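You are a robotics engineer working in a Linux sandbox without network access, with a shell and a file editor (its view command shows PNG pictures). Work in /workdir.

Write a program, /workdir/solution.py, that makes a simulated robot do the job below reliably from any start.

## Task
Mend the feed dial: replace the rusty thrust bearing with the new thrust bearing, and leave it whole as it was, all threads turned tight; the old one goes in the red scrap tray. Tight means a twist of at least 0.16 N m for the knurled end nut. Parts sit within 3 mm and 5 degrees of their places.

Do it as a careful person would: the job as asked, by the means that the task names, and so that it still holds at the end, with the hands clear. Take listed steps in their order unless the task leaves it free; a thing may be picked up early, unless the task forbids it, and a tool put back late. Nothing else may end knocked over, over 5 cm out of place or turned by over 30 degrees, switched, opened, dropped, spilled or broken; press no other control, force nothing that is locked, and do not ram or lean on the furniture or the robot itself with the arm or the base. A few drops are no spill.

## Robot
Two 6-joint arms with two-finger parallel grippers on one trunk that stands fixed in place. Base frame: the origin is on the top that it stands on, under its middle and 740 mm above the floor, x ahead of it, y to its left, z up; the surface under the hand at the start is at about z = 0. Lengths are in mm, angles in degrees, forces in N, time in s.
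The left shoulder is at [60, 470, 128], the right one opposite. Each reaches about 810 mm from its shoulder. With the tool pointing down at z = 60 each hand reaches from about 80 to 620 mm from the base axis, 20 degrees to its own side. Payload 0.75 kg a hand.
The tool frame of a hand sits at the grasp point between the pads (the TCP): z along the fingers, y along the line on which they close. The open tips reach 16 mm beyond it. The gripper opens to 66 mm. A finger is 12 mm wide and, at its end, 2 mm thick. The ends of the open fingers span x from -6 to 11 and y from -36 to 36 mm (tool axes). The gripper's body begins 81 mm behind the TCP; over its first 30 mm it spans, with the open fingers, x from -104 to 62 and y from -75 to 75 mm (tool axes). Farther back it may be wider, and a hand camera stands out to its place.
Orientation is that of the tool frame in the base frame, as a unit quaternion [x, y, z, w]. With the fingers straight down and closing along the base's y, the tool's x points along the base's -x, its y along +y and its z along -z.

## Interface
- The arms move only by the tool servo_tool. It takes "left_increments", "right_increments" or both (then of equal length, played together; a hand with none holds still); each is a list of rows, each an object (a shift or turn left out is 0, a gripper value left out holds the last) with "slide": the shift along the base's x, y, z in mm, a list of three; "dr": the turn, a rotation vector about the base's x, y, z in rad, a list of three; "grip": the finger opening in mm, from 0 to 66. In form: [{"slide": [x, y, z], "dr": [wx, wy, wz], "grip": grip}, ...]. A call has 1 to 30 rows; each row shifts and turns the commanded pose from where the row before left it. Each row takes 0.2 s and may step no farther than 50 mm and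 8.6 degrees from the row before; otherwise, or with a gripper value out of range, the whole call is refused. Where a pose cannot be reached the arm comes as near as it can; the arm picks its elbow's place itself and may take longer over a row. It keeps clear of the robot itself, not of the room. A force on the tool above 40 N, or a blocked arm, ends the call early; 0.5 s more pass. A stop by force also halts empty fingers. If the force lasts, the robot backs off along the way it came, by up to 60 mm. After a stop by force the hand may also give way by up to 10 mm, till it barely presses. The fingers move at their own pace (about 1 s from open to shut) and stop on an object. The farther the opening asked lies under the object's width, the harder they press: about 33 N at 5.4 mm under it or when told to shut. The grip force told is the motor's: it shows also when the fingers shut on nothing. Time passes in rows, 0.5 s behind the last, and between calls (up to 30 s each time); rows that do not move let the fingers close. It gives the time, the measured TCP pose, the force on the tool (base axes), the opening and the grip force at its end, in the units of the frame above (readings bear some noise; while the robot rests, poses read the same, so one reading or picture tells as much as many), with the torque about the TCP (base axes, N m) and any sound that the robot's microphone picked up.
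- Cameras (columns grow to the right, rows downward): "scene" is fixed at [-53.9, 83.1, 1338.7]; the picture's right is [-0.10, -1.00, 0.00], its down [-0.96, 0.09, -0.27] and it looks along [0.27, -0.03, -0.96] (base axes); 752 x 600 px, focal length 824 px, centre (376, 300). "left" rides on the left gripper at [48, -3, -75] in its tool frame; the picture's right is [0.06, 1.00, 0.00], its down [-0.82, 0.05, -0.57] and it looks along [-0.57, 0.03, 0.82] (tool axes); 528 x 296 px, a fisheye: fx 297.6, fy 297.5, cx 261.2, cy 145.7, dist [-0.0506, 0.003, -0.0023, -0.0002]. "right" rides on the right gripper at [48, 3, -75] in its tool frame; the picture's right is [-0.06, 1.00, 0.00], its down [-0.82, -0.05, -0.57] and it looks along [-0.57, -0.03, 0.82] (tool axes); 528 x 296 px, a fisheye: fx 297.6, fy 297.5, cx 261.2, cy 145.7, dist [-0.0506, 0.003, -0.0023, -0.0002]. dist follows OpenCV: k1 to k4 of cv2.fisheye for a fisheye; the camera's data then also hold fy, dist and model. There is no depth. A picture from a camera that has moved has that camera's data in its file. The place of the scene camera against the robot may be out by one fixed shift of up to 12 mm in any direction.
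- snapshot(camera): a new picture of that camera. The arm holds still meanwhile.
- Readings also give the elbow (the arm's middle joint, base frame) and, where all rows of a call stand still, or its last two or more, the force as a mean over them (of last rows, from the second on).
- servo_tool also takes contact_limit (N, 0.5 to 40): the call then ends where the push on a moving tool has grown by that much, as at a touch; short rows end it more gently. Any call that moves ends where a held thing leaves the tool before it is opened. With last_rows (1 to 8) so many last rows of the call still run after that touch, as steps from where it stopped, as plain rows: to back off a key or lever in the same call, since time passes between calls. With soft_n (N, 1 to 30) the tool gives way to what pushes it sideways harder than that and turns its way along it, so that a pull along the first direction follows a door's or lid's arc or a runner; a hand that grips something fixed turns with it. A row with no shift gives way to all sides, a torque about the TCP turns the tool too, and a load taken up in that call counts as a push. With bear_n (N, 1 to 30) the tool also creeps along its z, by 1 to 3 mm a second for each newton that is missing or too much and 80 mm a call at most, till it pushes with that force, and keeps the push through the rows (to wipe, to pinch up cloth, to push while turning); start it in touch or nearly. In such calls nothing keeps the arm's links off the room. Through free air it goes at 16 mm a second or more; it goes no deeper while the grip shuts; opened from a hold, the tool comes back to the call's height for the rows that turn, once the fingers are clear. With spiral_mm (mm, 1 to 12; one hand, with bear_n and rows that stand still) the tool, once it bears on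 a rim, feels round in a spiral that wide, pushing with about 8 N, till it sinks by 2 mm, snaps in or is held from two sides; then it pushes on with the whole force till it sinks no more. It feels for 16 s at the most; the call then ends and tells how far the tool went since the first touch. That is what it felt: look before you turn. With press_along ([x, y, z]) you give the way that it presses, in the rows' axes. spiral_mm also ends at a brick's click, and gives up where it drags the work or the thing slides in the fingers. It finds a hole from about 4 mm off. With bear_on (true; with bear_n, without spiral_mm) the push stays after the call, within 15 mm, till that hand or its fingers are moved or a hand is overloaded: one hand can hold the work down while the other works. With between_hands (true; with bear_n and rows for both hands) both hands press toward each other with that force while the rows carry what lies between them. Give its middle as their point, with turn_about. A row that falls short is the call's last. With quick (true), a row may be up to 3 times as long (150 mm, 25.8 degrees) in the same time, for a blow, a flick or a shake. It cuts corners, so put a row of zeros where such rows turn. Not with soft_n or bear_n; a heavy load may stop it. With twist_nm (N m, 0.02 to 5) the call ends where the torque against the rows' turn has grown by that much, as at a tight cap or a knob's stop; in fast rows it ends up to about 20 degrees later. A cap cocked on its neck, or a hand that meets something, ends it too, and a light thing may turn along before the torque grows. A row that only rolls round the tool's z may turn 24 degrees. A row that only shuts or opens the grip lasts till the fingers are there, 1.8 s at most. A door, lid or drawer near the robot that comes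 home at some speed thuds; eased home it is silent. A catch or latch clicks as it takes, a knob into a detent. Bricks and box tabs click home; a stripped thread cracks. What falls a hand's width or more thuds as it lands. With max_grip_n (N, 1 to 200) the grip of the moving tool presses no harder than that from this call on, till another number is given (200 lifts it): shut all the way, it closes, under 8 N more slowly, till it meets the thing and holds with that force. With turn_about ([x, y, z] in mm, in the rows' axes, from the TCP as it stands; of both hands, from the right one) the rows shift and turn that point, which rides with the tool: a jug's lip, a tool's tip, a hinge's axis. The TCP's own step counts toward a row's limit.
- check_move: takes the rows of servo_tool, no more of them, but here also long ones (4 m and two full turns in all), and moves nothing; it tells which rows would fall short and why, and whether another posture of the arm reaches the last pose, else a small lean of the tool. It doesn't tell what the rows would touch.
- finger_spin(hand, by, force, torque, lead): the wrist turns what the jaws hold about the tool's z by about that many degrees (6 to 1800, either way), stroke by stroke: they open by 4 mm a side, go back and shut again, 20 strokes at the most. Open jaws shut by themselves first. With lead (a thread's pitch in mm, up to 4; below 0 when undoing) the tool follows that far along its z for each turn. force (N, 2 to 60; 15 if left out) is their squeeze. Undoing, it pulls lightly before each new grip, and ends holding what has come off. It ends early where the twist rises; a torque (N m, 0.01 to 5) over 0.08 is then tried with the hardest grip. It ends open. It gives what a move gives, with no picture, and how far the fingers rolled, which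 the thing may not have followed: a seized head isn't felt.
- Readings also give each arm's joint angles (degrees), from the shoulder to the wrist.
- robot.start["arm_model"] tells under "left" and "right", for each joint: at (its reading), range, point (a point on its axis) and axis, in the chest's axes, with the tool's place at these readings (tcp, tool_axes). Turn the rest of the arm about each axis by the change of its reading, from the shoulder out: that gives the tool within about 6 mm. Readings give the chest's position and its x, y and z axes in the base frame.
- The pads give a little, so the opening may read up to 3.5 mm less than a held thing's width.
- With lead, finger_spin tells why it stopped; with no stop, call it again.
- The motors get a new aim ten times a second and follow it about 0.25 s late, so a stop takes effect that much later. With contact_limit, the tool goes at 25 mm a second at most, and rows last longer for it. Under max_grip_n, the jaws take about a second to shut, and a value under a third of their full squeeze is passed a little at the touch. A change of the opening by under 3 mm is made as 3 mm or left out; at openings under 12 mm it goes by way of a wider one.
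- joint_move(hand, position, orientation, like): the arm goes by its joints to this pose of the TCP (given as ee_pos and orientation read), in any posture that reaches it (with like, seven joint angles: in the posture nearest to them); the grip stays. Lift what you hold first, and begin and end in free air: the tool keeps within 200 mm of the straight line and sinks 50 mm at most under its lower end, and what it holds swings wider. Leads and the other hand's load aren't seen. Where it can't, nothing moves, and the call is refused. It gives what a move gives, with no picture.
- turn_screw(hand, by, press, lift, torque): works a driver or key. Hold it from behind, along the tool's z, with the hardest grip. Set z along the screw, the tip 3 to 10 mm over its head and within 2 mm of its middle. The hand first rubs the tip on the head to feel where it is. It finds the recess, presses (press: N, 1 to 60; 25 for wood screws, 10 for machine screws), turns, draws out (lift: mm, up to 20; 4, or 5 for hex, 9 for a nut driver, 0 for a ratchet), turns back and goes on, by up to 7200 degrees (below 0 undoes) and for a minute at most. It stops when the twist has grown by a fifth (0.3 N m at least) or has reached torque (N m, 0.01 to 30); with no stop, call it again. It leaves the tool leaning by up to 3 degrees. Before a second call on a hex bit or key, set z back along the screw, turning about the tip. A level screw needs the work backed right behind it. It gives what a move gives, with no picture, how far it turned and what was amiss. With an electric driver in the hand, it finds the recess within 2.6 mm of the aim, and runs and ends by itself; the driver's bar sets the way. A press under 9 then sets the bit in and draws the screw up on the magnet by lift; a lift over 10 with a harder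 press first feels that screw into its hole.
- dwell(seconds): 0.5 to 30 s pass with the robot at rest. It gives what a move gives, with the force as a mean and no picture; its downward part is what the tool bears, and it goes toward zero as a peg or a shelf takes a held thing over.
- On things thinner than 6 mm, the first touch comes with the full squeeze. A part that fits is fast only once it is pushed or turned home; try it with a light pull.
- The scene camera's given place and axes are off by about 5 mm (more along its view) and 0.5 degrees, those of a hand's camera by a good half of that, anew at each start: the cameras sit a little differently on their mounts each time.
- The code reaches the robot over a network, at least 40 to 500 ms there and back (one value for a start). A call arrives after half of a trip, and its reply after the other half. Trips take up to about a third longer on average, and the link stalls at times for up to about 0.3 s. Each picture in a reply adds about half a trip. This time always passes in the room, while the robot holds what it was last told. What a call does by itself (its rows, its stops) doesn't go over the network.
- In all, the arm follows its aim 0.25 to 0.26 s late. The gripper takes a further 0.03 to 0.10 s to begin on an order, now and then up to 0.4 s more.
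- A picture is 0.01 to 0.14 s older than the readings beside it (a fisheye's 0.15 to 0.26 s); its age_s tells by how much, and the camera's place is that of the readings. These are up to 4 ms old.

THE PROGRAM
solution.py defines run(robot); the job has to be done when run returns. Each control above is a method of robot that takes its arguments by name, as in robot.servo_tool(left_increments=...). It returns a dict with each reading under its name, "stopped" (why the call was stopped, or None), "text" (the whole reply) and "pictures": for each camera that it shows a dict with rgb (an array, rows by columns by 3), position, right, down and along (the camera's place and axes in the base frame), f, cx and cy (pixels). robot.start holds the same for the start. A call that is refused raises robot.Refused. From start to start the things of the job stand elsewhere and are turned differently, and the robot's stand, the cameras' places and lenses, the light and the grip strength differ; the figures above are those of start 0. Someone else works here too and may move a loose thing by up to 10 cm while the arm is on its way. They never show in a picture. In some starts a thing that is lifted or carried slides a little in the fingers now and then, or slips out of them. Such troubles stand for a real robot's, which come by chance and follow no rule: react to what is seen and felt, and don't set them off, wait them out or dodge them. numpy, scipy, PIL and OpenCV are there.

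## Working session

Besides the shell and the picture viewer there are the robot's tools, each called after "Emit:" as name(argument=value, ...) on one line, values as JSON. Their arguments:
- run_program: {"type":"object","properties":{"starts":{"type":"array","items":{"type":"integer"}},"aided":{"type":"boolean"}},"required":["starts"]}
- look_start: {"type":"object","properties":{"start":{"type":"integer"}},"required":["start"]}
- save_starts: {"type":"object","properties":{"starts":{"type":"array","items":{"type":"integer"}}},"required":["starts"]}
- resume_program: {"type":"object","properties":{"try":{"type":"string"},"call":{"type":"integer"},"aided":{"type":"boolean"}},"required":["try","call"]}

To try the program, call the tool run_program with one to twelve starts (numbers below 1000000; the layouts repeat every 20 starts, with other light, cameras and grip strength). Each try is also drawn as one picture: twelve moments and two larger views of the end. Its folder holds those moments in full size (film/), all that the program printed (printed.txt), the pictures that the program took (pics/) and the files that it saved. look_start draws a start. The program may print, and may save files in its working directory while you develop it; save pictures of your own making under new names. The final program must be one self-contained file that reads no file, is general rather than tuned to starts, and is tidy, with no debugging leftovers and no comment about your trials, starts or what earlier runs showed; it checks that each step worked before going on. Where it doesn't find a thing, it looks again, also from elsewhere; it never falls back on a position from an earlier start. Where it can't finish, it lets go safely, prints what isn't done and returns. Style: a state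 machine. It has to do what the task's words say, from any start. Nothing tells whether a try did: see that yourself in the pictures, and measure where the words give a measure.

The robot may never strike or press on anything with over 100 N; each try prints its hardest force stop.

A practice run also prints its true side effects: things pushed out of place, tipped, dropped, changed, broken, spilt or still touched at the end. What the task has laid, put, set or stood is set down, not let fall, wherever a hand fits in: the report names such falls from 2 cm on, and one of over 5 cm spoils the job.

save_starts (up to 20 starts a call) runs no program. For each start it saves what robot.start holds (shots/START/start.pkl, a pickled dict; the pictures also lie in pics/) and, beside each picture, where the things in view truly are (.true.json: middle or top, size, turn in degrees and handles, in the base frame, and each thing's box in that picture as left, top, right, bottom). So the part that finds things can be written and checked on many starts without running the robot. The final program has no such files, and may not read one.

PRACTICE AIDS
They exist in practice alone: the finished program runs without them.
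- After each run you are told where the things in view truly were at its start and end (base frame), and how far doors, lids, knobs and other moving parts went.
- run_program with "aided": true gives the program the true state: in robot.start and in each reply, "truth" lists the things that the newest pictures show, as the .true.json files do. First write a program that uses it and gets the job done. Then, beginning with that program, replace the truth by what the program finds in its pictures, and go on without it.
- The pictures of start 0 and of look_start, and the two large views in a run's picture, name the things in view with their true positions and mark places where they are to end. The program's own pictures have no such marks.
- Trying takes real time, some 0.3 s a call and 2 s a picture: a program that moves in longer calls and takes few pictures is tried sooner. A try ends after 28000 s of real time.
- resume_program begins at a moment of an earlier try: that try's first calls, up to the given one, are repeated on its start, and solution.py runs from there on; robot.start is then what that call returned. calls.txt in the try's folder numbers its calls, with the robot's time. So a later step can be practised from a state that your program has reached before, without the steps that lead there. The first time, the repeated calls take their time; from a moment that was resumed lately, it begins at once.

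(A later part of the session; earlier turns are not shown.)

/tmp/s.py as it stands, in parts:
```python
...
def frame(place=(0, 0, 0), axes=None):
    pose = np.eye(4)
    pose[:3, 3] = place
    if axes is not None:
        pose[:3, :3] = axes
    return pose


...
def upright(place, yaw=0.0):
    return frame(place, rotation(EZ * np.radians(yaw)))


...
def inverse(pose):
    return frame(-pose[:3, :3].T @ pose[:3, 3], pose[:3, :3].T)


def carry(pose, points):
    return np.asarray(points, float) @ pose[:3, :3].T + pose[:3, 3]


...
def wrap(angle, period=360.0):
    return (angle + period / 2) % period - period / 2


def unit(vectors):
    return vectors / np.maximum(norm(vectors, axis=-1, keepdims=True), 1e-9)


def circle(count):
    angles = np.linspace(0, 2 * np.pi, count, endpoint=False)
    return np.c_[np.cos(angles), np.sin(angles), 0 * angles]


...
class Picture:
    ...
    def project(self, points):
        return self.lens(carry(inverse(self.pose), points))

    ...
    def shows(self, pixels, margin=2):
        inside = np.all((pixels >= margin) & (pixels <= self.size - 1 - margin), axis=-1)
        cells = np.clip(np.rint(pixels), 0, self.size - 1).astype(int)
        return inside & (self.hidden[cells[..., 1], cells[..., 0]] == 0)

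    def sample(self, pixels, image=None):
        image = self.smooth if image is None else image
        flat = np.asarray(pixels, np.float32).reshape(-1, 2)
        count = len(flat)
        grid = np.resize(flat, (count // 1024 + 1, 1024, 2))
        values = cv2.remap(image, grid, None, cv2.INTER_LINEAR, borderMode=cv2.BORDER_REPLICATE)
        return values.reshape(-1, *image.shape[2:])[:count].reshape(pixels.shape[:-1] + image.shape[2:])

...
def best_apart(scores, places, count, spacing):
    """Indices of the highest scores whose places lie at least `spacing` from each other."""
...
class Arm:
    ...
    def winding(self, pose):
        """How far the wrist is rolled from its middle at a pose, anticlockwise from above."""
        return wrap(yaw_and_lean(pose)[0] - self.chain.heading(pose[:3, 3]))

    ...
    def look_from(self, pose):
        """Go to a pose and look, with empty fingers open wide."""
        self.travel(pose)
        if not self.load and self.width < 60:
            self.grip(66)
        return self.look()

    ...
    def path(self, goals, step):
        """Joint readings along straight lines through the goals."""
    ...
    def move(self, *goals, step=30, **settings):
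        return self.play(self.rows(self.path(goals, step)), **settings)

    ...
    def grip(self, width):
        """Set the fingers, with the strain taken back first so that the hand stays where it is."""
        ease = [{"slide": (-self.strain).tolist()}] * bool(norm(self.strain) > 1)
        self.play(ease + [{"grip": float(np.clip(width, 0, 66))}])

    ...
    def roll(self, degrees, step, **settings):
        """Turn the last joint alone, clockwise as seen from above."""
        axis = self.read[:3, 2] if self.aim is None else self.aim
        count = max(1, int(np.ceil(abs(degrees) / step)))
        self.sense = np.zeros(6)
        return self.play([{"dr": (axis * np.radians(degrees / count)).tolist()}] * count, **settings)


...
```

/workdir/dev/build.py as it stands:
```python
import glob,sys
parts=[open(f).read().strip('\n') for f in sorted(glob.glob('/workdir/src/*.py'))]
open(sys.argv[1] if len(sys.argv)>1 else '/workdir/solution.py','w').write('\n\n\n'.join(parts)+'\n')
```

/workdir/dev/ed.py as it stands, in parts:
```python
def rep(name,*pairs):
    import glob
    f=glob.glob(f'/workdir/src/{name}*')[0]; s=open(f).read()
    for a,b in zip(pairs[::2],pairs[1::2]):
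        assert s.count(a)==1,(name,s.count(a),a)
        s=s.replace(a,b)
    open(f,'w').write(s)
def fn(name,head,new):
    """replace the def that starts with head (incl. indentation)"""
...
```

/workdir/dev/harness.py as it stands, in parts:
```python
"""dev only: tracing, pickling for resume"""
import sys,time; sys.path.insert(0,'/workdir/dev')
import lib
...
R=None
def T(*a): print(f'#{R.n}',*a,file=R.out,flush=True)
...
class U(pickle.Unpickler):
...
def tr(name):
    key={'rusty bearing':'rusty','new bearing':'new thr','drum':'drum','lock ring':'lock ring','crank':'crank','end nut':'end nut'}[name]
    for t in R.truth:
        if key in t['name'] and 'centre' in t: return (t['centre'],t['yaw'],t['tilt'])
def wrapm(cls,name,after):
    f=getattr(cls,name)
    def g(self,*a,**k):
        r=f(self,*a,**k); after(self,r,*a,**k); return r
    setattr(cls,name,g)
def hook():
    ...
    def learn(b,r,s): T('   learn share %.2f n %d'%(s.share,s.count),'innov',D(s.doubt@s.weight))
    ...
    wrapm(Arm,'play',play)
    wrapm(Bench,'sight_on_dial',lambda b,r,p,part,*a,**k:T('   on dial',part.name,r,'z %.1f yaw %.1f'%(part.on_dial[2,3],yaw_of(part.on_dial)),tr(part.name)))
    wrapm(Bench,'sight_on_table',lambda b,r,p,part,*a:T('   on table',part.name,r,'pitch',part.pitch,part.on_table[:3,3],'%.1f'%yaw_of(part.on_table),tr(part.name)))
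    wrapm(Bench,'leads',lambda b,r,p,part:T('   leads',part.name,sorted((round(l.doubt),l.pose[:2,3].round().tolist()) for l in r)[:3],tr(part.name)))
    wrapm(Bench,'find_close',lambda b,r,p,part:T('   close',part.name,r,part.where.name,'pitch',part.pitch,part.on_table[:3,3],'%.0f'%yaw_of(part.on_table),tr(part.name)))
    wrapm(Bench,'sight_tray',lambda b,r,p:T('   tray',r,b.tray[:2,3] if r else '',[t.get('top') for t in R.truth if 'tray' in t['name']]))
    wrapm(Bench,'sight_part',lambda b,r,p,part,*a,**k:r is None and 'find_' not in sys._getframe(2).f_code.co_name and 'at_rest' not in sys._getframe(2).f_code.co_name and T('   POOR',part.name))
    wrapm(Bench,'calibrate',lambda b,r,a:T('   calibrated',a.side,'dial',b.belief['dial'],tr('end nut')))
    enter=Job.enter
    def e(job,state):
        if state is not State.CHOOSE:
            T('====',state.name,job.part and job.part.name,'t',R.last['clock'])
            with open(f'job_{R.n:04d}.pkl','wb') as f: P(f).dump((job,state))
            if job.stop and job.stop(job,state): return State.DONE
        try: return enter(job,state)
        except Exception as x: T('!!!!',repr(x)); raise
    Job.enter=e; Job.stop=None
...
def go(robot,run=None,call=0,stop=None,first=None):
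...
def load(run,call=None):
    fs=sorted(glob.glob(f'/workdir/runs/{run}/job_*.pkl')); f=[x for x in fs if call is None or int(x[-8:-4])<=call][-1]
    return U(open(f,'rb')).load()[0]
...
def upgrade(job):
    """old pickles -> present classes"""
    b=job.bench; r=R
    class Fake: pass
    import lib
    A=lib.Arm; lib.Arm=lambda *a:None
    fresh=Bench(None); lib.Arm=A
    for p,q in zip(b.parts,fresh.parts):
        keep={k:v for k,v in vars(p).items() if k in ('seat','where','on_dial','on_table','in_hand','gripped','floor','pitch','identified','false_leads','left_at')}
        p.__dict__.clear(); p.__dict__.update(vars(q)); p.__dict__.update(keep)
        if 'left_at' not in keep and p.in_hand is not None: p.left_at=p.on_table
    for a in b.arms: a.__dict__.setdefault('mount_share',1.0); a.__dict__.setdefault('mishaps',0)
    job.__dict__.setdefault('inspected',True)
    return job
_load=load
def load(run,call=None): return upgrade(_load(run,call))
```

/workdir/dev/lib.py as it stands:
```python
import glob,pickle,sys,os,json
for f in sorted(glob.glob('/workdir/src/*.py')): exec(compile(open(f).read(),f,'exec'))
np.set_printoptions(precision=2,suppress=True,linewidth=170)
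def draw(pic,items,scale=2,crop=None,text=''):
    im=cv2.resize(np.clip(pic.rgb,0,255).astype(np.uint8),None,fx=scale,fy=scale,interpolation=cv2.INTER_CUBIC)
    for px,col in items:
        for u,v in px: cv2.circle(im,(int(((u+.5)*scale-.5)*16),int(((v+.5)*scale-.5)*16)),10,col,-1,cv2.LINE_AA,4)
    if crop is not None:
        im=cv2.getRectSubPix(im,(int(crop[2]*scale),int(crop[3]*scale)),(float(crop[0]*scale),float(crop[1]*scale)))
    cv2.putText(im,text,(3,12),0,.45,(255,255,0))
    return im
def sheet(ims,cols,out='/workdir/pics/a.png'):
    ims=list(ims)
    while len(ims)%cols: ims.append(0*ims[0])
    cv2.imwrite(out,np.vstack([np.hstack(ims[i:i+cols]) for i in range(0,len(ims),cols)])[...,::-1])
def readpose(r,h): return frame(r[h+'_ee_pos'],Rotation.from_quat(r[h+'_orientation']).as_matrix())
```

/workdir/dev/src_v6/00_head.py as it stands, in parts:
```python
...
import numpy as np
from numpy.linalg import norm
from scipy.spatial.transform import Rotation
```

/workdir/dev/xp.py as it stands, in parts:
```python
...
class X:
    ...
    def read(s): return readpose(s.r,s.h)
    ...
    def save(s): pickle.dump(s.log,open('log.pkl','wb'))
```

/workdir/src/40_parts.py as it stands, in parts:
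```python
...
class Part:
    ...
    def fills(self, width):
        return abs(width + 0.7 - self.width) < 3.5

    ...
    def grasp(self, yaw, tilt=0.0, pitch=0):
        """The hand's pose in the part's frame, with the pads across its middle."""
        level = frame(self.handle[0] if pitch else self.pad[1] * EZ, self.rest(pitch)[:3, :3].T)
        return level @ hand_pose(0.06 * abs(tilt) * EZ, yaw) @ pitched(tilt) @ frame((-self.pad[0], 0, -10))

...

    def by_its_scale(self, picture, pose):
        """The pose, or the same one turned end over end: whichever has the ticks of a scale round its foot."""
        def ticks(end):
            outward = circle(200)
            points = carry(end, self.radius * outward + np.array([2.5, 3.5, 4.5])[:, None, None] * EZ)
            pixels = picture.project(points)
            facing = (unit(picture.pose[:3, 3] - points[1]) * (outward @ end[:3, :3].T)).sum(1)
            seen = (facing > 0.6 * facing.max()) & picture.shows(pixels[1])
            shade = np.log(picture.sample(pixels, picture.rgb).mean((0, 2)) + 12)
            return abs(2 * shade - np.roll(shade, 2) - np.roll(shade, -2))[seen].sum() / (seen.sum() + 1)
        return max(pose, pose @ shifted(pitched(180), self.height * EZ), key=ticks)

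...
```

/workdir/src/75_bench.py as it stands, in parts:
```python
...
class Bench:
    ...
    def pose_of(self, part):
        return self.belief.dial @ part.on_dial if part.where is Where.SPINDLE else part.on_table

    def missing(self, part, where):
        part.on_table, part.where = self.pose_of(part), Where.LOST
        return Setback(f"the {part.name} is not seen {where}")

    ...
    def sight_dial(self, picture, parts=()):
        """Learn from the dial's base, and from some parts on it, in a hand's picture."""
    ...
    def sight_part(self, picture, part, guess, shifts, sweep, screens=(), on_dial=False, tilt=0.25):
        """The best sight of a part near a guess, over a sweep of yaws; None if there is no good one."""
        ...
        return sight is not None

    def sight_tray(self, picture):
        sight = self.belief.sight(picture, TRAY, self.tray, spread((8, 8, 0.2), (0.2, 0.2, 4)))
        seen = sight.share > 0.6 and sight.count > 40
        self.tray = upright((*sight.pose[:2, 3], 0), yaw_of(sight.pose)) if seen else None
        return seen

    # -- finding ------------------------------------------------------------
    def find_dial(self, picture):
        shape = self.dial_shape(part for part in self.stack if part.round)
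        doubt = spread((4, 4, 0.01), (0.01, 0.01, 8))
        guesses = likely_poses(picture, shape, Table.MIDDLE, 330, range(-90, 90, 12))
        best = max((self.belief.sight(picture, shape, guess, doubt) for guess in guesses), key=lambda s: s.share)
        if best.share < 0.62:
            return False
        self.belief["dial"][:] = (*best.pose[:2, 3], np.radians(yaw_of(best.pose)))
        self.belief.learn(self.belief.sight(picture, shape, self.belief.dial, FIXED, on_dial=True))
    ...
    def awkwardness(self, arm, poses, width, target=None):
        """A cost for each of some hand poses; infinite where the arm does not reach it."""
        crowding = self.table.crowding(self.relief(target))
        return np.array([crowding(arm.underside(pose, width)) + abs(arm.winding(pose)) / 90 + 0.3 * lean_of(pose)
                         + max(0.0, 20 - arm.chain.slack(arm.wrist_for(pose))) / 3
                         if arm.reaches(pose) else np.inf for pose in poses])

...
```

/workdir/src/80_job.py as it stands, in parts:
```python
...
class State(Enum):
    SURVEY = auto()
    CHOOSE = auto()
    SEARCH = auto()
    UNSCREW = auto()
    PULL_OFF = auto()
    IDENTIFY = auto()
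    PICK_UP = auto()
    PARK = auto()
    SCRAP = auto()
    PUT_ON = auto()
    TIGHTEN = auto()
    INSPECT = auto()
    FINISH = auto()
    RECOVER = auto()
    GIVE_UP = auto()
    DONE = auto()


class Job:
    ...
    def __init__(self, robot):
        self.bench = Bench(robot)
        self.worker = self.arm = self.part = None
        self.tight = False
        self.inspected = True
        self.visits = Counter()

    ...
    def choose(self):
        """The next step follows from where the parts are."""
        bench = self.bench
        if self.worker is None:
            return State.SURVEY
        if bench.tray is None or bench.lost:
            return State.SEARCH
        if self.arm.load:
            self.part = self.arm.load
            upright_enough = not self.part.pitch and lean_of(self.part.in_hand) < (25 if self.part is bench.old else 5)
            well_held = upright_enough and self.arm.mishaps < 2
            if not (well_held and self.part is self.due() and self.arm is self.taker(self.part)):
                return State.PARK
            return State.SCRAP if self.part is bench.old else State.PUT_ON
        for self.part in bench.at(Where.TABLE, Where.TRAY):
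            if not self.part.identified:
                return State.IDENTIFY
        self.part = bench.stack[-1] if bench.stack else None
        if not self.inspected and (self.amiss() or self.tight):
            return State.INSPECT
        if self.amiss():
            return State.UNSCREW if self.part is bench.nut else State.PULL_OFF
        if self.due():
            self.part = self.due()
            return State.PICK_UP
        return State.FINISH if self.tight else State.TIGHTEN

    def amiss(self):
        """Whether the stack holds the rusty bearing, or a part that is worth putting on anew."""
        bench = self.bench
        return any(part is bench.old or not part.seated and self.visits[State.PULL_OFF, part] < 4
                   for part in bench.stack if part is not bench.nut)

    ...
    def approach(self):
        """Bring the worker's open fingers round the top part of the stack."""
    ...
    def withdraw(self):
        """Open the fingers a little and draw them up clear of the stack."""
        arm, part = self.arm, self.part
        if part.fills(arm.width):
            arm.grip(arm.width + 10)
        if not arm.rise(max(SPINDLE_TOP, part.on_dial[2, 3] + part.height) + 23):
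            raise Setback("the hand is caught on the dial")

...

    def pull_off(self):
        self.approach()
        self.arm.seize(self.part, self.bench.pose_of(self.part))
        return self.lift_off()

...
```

View /workdir/pics/a.png

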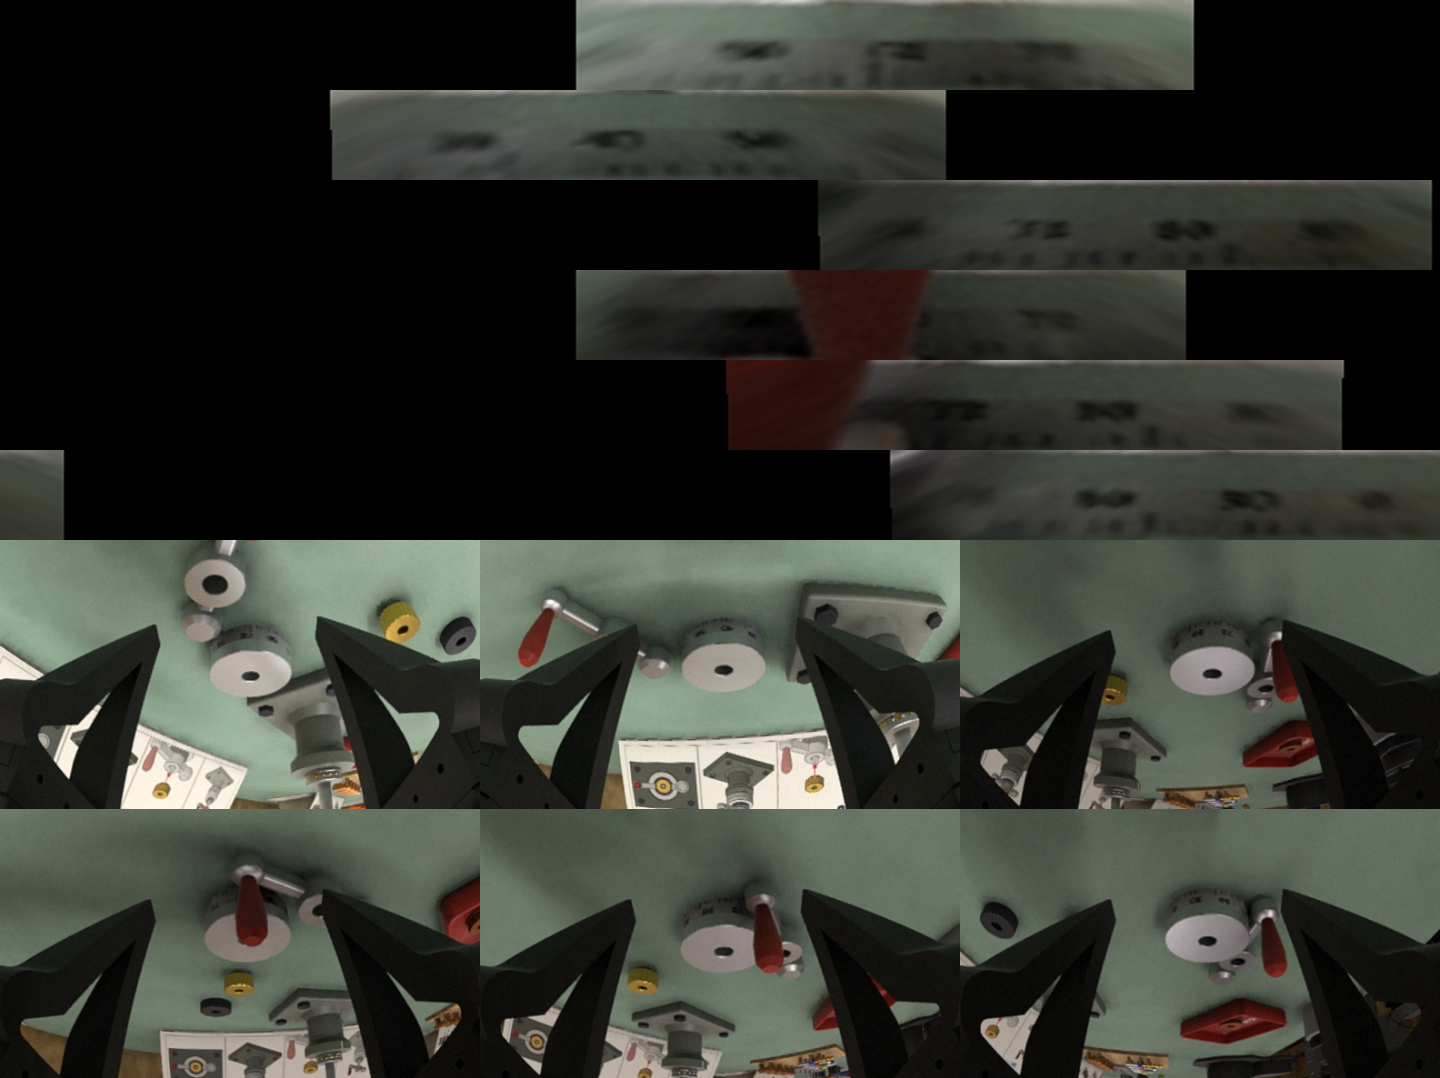

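```bash
cd /workdir && cp -r src dev/src_v7 && cat dev/ed.py && python - <<'E'
import sys; sys.path.insert(0,'dev')
from ed import *
rep('00','from numpy.linalg import norm\n','from numpy.linalg import norm\nfrom scipy.ndimage import gaussian_filter1d\n')
rep('40','''    def by_its_scale(self, picture, pose):
''','''    def unrolled(self, picture, pose):
        """The marks on the lower side, by height and angle: their weights times their 0th, 1st and 2nd power."""
        outward = circle(720)
        points = carry(pose, self.radius * outward + np.arange(2, 14, 0.5)[:, None, None] * EZ)
        pixels = picture.project(points)
        facing = (unit(picture.pose[:3, 3] - points) * (outward @ pose[:3, :3].T)).sum(2)
        shade = np.log(picture.sample(pixels, picture.rgb).mean(2) + 12)
        marks = shade - gaussian_filter1d(shade, 8, mode="wrap")
        return np.maximum(facing - 0.4 * facing.max(), 0) * picture.shows(pixels) * marks ** np.arange(3)[:, None, None]

    def by_its_scale(self, picture, pose):
''')
open('src/40_parts.py','a').write('''
def turn_between(before, after):
    """By how many degrees some unrolled marks have turned, and how well they agree then."""
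    def products(power, other):
        return np.fft.irfft((np.fft.rfft(before[power]).conj() * np.fft.rfft(after[other])).sum(0))
    variance = abs(products(2, 0) * products(0, 2))
    agreement = products(1, 1) / np.sqrt(variance + 0.02 * variance.max() + 1e-12)
    return wrap(agreement.argmax() * 360 / len(agreement)), agreement.max()

''')
rep('75','''    # -- finding ------------------------------------------------------------
''','''    def read_scale(self, arm):
        """The drum's scale as it stands against the dial's base, from close by on up to three sides."""
        drum, scale = self.drum, np.zeros_like(self.drum.BLANK)
        views = [self.belief.dial @ drum.seat @ drum.grasp(yaw) @ frame((50, 0, 8)) for yaw in range(0, 360, 15)]
        costs = self.awkwardness(arm, views, 66)
        chosen = best_apart(np.where(costs < 20, -costs, -np.inf), circle(len(views)), 3, 1.3)
        for view in sorted((views[index] for index in chosen), key=arm.winding):
            picture = arm.look_from(view)
            self.sight_dial(picture, self.stack)
            dial = self.belief.dial
            sight = self.sight_part(picture, drum, dial @ drum.seat, (1, 1, 0.5), 0, [(BASE, dial)], True)
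            if sight:
                self.belief.learn(sight)
                scale += drum.unrolled(picture, sight.pose)
        return scale

    # -- finding ------------------------------------------------------------
''')
rep('75','np.zeros_like(self.drum.BLANK)','np.zeros((3, 24, 720))')
rep('80','''    PULL_OFF = auto()
''','''    NOTE_SCALE = auto()
    PULL_OFF = auto()
''','''    TIGHTEN = auto()
''','''    ALIGN = auto()
    TIGHTEN = auto()
''','''        self.worker = self.arm = self.part = None
        self.tight = False
''','''        self.worker = self.arm = self.part = self.scale = None
        self.tight = self.aligned = False
''','''        if not self.inspected and (self.amiss() or self.tight):
''','''        if self.part is bench.drum and self.scale is None:
            return State.NOTE_SCALE
        if not self.inspected and (self.amiss() or self.tight):
''','''        if self.due():
            self.part = self.due()
''','''        if self.part is bench.drum and not self.aligned and self.visits[State.ALIGN, self.part] < 6:
            return State.ALIGN
        if self.due():
            self.part = self.due()
''','''    def pull_off(self):
        self.approach()
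''','''    def note_scale(self):
        self.arm = self.bench.use(self.worker)
        self.scale = self.bench.read_scale(self.arm)
        return State.CHOOSE

    def align(self):
        """Turn the drum on the spindle till its scale stands as it did."""
        bench, drum = self.bench, self.part
        arm = self.arm = bench.use(self.worker)
        turn, agreement = turn_between(self.scale, bench.read_scale(arm))
        if agreement < 0.4:
            print("The drum's scale cannot be read; the drum stays as it was put on.")
        self.aligned = agreement < 0.4 or abs(turn) <= 2
        if not self.aligned:
            self.approach()
            arm.grip(0)
            if not drum.fills(arm.width):
                raise bench.missing(drum, "between the fingers")
            pose = bench.pose_of(drum)
            arm.move(pose @ upright(0, -np.clip(turn, -70, 70)) @ inverse(pose) @ arm.pose)
            self.withdraw()
        return State.CHOOSE

    def pull_off(self):
        self.aligned = False
        self.approach()
''')
rep('80',"")if 0 else None
s=open('dev/harness.py').read()
s=s.replace("    job.__dict__.setdefault('inspected',True)\n","    job.__dict__.setdefault('inspected',True); job.__dict__.setdefault('scale',None); job.__dict__.setdefault('aligned',False)\n")
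s=s.replace("    enter=Job.enter\n","""    def rs(b,r,a): np.save(f'scale_{R.n:04d}.npy',r); T('   scale weight %.0f'%r[0].sum(),tr('drum'))
    wrapm(Bench,'read_scale',rs)
    tb=lib.turn_between
    def tb2(a,b):
        r=tb(a,b); T('   turn_between %.1f %.2f'%r,tr('drum')); return r
    lib.turn_between=tb2
    enter=Job.enter
""")
open('dev/harness.py','w').write(s)
E
python - <<'E'
import sys; sys.path.insert(0,'/workdir/dev')
from harness import *
job=load('035_start309',207); print(job.choose(), job.part.name)
b=job.bench; arm=job.worker; drum=b.drum
views = [b.belief.dial @ drum.seat @ drum.grasp(yaw) @ frame((50, 0, 8)) for yaw in range(0, 360, 15)]
print(b.awkwardness(arm,views,66)); print([round(arm.winding(v)) for v in views]); print(views[0][:3,3],b.belief.dial[:3,3])
E
cat > solution.py <<'E'
import sys; sys.path.insert(0,'/workdir/dev')
import harness
from lib import *
def first(job):
    job.bench.drum.seat=upright(82*EZ,0)
    po=Job.put_on
    def put_on(j):
        d=j.bench.drum
        if j.part is d: d.seat=upright(82*EZ,47)
        try: return po(j)
        finally: d.seat=upright(82*EZ,0)
    Job.put_on=put_on
def run(robot):
    harness.go(robot,'035_start309',207,first=first,stop=lambda j,s:s.name=='PICK_UP' and j.part is j.bench.ring or harness.R.n>620)
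E
```

```text
def rep(name,*pairs):
    import glob
    f=glob.glob(f'/workdir/src/{name}*')[0]; s=open(f).read()
    for a,b in zip(pairs[::2],pairs[1::2]):
        assert s.count(a)==1,(name,s.count(a),a)
        s=s.replace(a,b)
    open(f,'w').write(s)
def fn(name,head,new):
    """replace the def that starts with head (incl. indentation)"""
    import glob,re
    f=glob.glob(f'/workdir/src/{name}*')[0]; L=open(f).read().split('\n')
    i=[k for k,l in enumerate(L) if l.strip().startswith('def '+head+'(')]; assert len(i)==1,(head,i); i=i[0]
    ind=len(L[i])-len(L[i].lstrip()); j=i+1
    while j<len(L) and (not L[j].strip() or len(L[j])-len(L[j].lstrip())>ind): j+=1
    while not L[j-1].strip(): j-=1
    L[i:j]=new.strip('\n').split('\n') if new.strip() else []
    if not new.strip() and i<len(L) and not L[i].strip(): del L[i]
    open(f,'w').write('\n'.join(L))
State.NOTE_SCALE drum
[0.96 0.88 0.5  0.42 0.36 0.55 0.53 0.8  1.08 1.25 1.41 1.48 2.01 5.09  inf  inf  inf  inf 6.16 3.61 1.52 1.46 1.2  1.13]
[-59, -43, -27, -11, 6, 22, 38, 54, 70, 85, 100, 115, 129, 143, 157, 171, -175, -161, -147, -133, -119, -105, -90, -75]
[319.45 -32.94  98.  ] [366.95 -32.77   0.  ]
```

Emit:
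resume_program(try="035_start309", call=207, aided=true)

```text
start 309: the program ran to its end; ended at 588 s after 222 calls; force stops 0; side effects: none; picture: runs/037_start309/film.png
truly, at the start (base frame, mm): new thrust bearing middle [299.0, -82.0, 6.0], turned 66.0 degrees; graduated drum middle [370.0, -30.0, 93.0], turned -90.0 degrees; black lock ring middle [370.0, -30.0, 110.0], turned -90.0 degrees; ball crank middle [370.0, -36.0, 143.0], turned -90.0 degrees; knurled end nut middle [370.0, -30.0, 144.0], turned -90.0 degrees; red scrap tray top [149.0, 41.0, 4.0], turned -122.0 degrees; red scrap tray middle [149.0, 41.0, 13.0], turned 58.0 degrees; feed dial leaflet middle [582.0, -8.0, 133.0], turned -78.0 degrees; blue twist drill middle [300.0, 391.0, 30.0], turned -90.0 degrees; bronze reducing sleeve middle [438.0, 391.0, 30.0], turned -90.0 degrees
truly, at the end (base frame, mm): new thrust bearing middle [370.0, -30.0, 76.0], turned 51.0 degrees; graduated drum middle [370.0, -30.0, 93.0], turned -91.0 degrees; black lock ring middle [218.0, -118.0, 6.0], turned -71.0 degrees; ball crank middle [402.0, -206.0, 27.0], turned -160.0 degrees; knurled end nut middle [294.0, -161.0, 9.0], turned 74.0 degrees; rusty thrust bearing middle [146.0, 39.0, 10.0], turned -15.0 degrees; red scrap tray top [147.0, 39.0, 4.0], turned -122.0 degrees; feed dial leaflet middle [582.0, -8.0, 133.0], turned -78.0 degrees; red scrap tray middle [147.0, 39.0, 13.0], turned 58.0 degrees; red bar stop middle [309.0, 447.0, 30.0], turned -90.0 degrees; blue twist drill middle [300.0, 391.0, 30.0], turned -90.0 degrees; green countersink middle [309.0, 503.0, 30.0], turned -90.0 degrees; yellow center drill middle [310.0, 559.0, 30.0], turned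 -90.0 degrees; tooling board middle [355.0, 475.0, 15.0], turned -90.0 degrees; bronze reducing sleeve middle [438.0, 447.0, 30.0], turned -90.0 degrees; bronze reducing sleeve middle [438.0, 391.0, 30.0], turned -90.0 degrees
calls 429 clock 588.3 cpu 19
```

```bash
cd /workdir; grep -n "====\|turn_between\|scale weight\|POOR\|!!!!" runs/037_start309/trace.txt | cut -c1-170; ls runs/037_start309/*.npy; cat > dev/t62.py <<'E'
import sys; sys.path.insert(0,'/workdir/dev')
from harness import *
run=sys.argv[1]; fs=sorted(glob.glob(f'/workdir/runs/{run}/scale_*.npy')); S=[np.load(f) for f in fs]
ims=[cv2.resize(np.clip(160+400*s[1]/np.maximum(s[0],0.1),0,255)[::-1].astype(np.uint8),None,fx=2,fy=3,interpolation=cv2.INTER_CUBIC)[...,None].repeat(3,2) for s in S]
for s in S[1:]:
    P=lambda p,o:np.fft.irfft((np.fft.rfft(S[0][p]).conj()*np.fft.rfft(s[o])).sum(0))
    v=abs(P(2,0)*P(0,2)); a=P(1,1)/np.sqrt(v+0.02*v.max())
    im=np.full((120,1440,3),255,np.uint8); cv2.polylines(im,[np.c_[np.arange(720)*2,100-100*np.roll(a,360)].astype(np.int32)],False,(0,0,0)); cv2.line(im,(0,100),(1440,100),(255,0,0)); ims.append(im)
    k=best_apart(a,circle(720),4,0.03); print([(wrap(i/2),round(a[i],2)) for i in k])
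sheet(ims,1)
E
python dev/t62.py 037_start309
```

```text
1:#207 ==== NOTE_SCALE drum t 293.3
17:#217    scale weight 3483 ([370.0, -30.0, 93.0], -90.0, 0)
18:#217 ==== PULL_OFF drum t 314.5
49:#244 ==== PARK drum t 348.8
62:#255 ==== PULL_OFF rusty bearing t 362.1
88:#277 ==== SCRAP rusty bearing t 389.9
101:#287 ==== PICK_UP new bearing t 403.0
123:#305 ==== PUT_ON new bearing t 425.1
164:#339 ==== PICK_UP drum t 462.0
180:#351 ==== PUT_ON drum t 480.5
224:#387 ==== ALIGN drum t 520.0
239:#396    scale weight 3568 ([370.0, -30.0, 93.0], -43.0, 0)
240:#396    turn_between 47.0 0.51 ([370.0, -30.0, 93.0], -43.0, 0)
268:#420 ==== ALIGN drum t 571.0
283:#429    scale weight 3602 ([370.0, -30.0, 93.0], -91.0, 0)
284:#429    turn_between -1.0 0.89 ([370.0, -30.0, 93.0], -91.0, 0)
285:#429 ==== PICK_UP lock ring t 588.3
runs/037_start309/scale_0217.npy
runs/037_start309/scale_0396.npy
runs/037_start309/scale_0429.npy
[(47.0, np.float64(0.51)), (-133.0, np.float64(0.47)), (9.5, np.float64(0.36)), (-170.5, np.float64(0.31))]
[(-1.0, np.float64(0.89)), (179.0, np.float64(0.6)), (-90.5, np.float64(0.31)), (89.0, np.float64(0.3))]
```

View /workdir/pics/a.png

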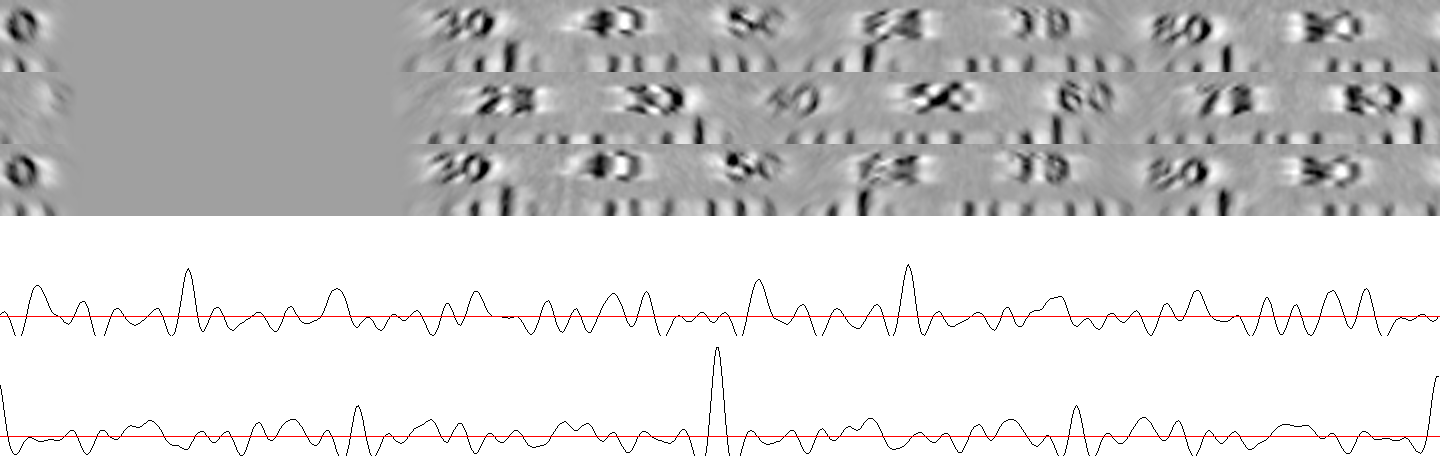

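```bash
cd /workdir && python - <<'E'
import sys; sys.path.insert(0,'dev')
from ed import *
fn('40','turn_between','''
def turn_between(before, after):
    """By how many degrees some unrolled marks have turned, and how well they agree then; small turns are likelier."""
    def products(power, other):
        return np.fft.irfft2(np.fft.rfft2(before[power]).conj() * np.fft.rfft2(after[other]))[np.arange(-4, 5)]
    variance = abs(products(2, 0) * products(0, 2))
    agreement = (products(1, 1) / np.sqrt(variance + 0.02 * variance.max() + 1e-12)).max(0)
    turns = wrap(np.linspace(0, 360, len(agreement), endpoint=False))
    best = np.argmax(agreement - abs(turns) / 2000)
    return turns[best], agreement[best]
''')
E
cat > dev/t62.py <<'E'
import sys; sys.path.insert(0,'/workdir/dev')
from harness import *
for run in sys.argv[1:]:
  for d in sorted(glob.glob(f'/workdir/runs/{run}*')):
    fs=sorted(glob.glob(f'{d}/scale_*.npy')); S=[np.load(f) for f in fs]
    for s in S[1:]:
        P=lambda p,o:np.fft.irfft2(np.fft.rfft2(S[0][p]).conj()*np.fft.rfft2(s[o]))[np.arange(-4,5)]
        v=abs(P(2,0)*P(0,2)); a=(P(1,1)/np.sqrt(v+0.02*v.max())).max(0)
        k=best_apart(a,circle(720),4,0.06); print(d[-12:],[(float(wrap(i/2)),round(float(a[i]),2)) for i in k])
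E
python dev/t62.py 037; tail -22 src/40_parts.py; dev/stub.sh; cat solution.py
```

```text
037_start309 [(47.0, 0.51), (-133.0, 0.47), (9.5, 0.36), (-170.5, 0.33)]
037_start309 [(-1.0, 0.89), (179.0, 0.6), (-90.5, 0.31), (89.0, 0.3)]
        face = self.face(picture, pose)
        ground = colours_round(picture, frame((*pose[:2, 3], 0)), self.radius + 14)
        if min(len(face), len(ground)) < 6:
            return False
        face, ground = np.median(face, axis=0), np.median(ground, axis=0)
        if face.min() > 235:  # glare, as only bright metal gives it
            return self.finish in (Finish.STEEL, Finish.BRASS)
        seen = np.r_[tint(face), 0.5 * np.log((face.sum() + 1) / (ground.sum() + 1))]
        return min(Finish, key=lambda finish: norm(seen - finish.value)) is self.finish



def turn_between(before, after):
    """By how many degrees some unrolled marks have turned, and how well they agree then; small turns are likelier."""
    def products(power, other):
        return np.fft.irfft2(np.fft.rfft2(before[power]).conj() * np.fft.rfft2(after[other]))[np.arange(-4, 5)]
    variance = abs(products(2, 0) * products(0, 2))
    agreement = (products(1, 1) / np.sqrt(variance + 0.02 * variance.max() + 1e-12)).max(0)
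    turns = wrap(np.linspace(0, 360, len(agreement), endpoint=False))
    best = np.argmax(agreement - abs(turns) / 2000)
    return turns[best], agreement[best]

import sys; sys.path.insert(0,'/workdir/dev')
import harness
def run(robot):
    harness.go(robot)
```

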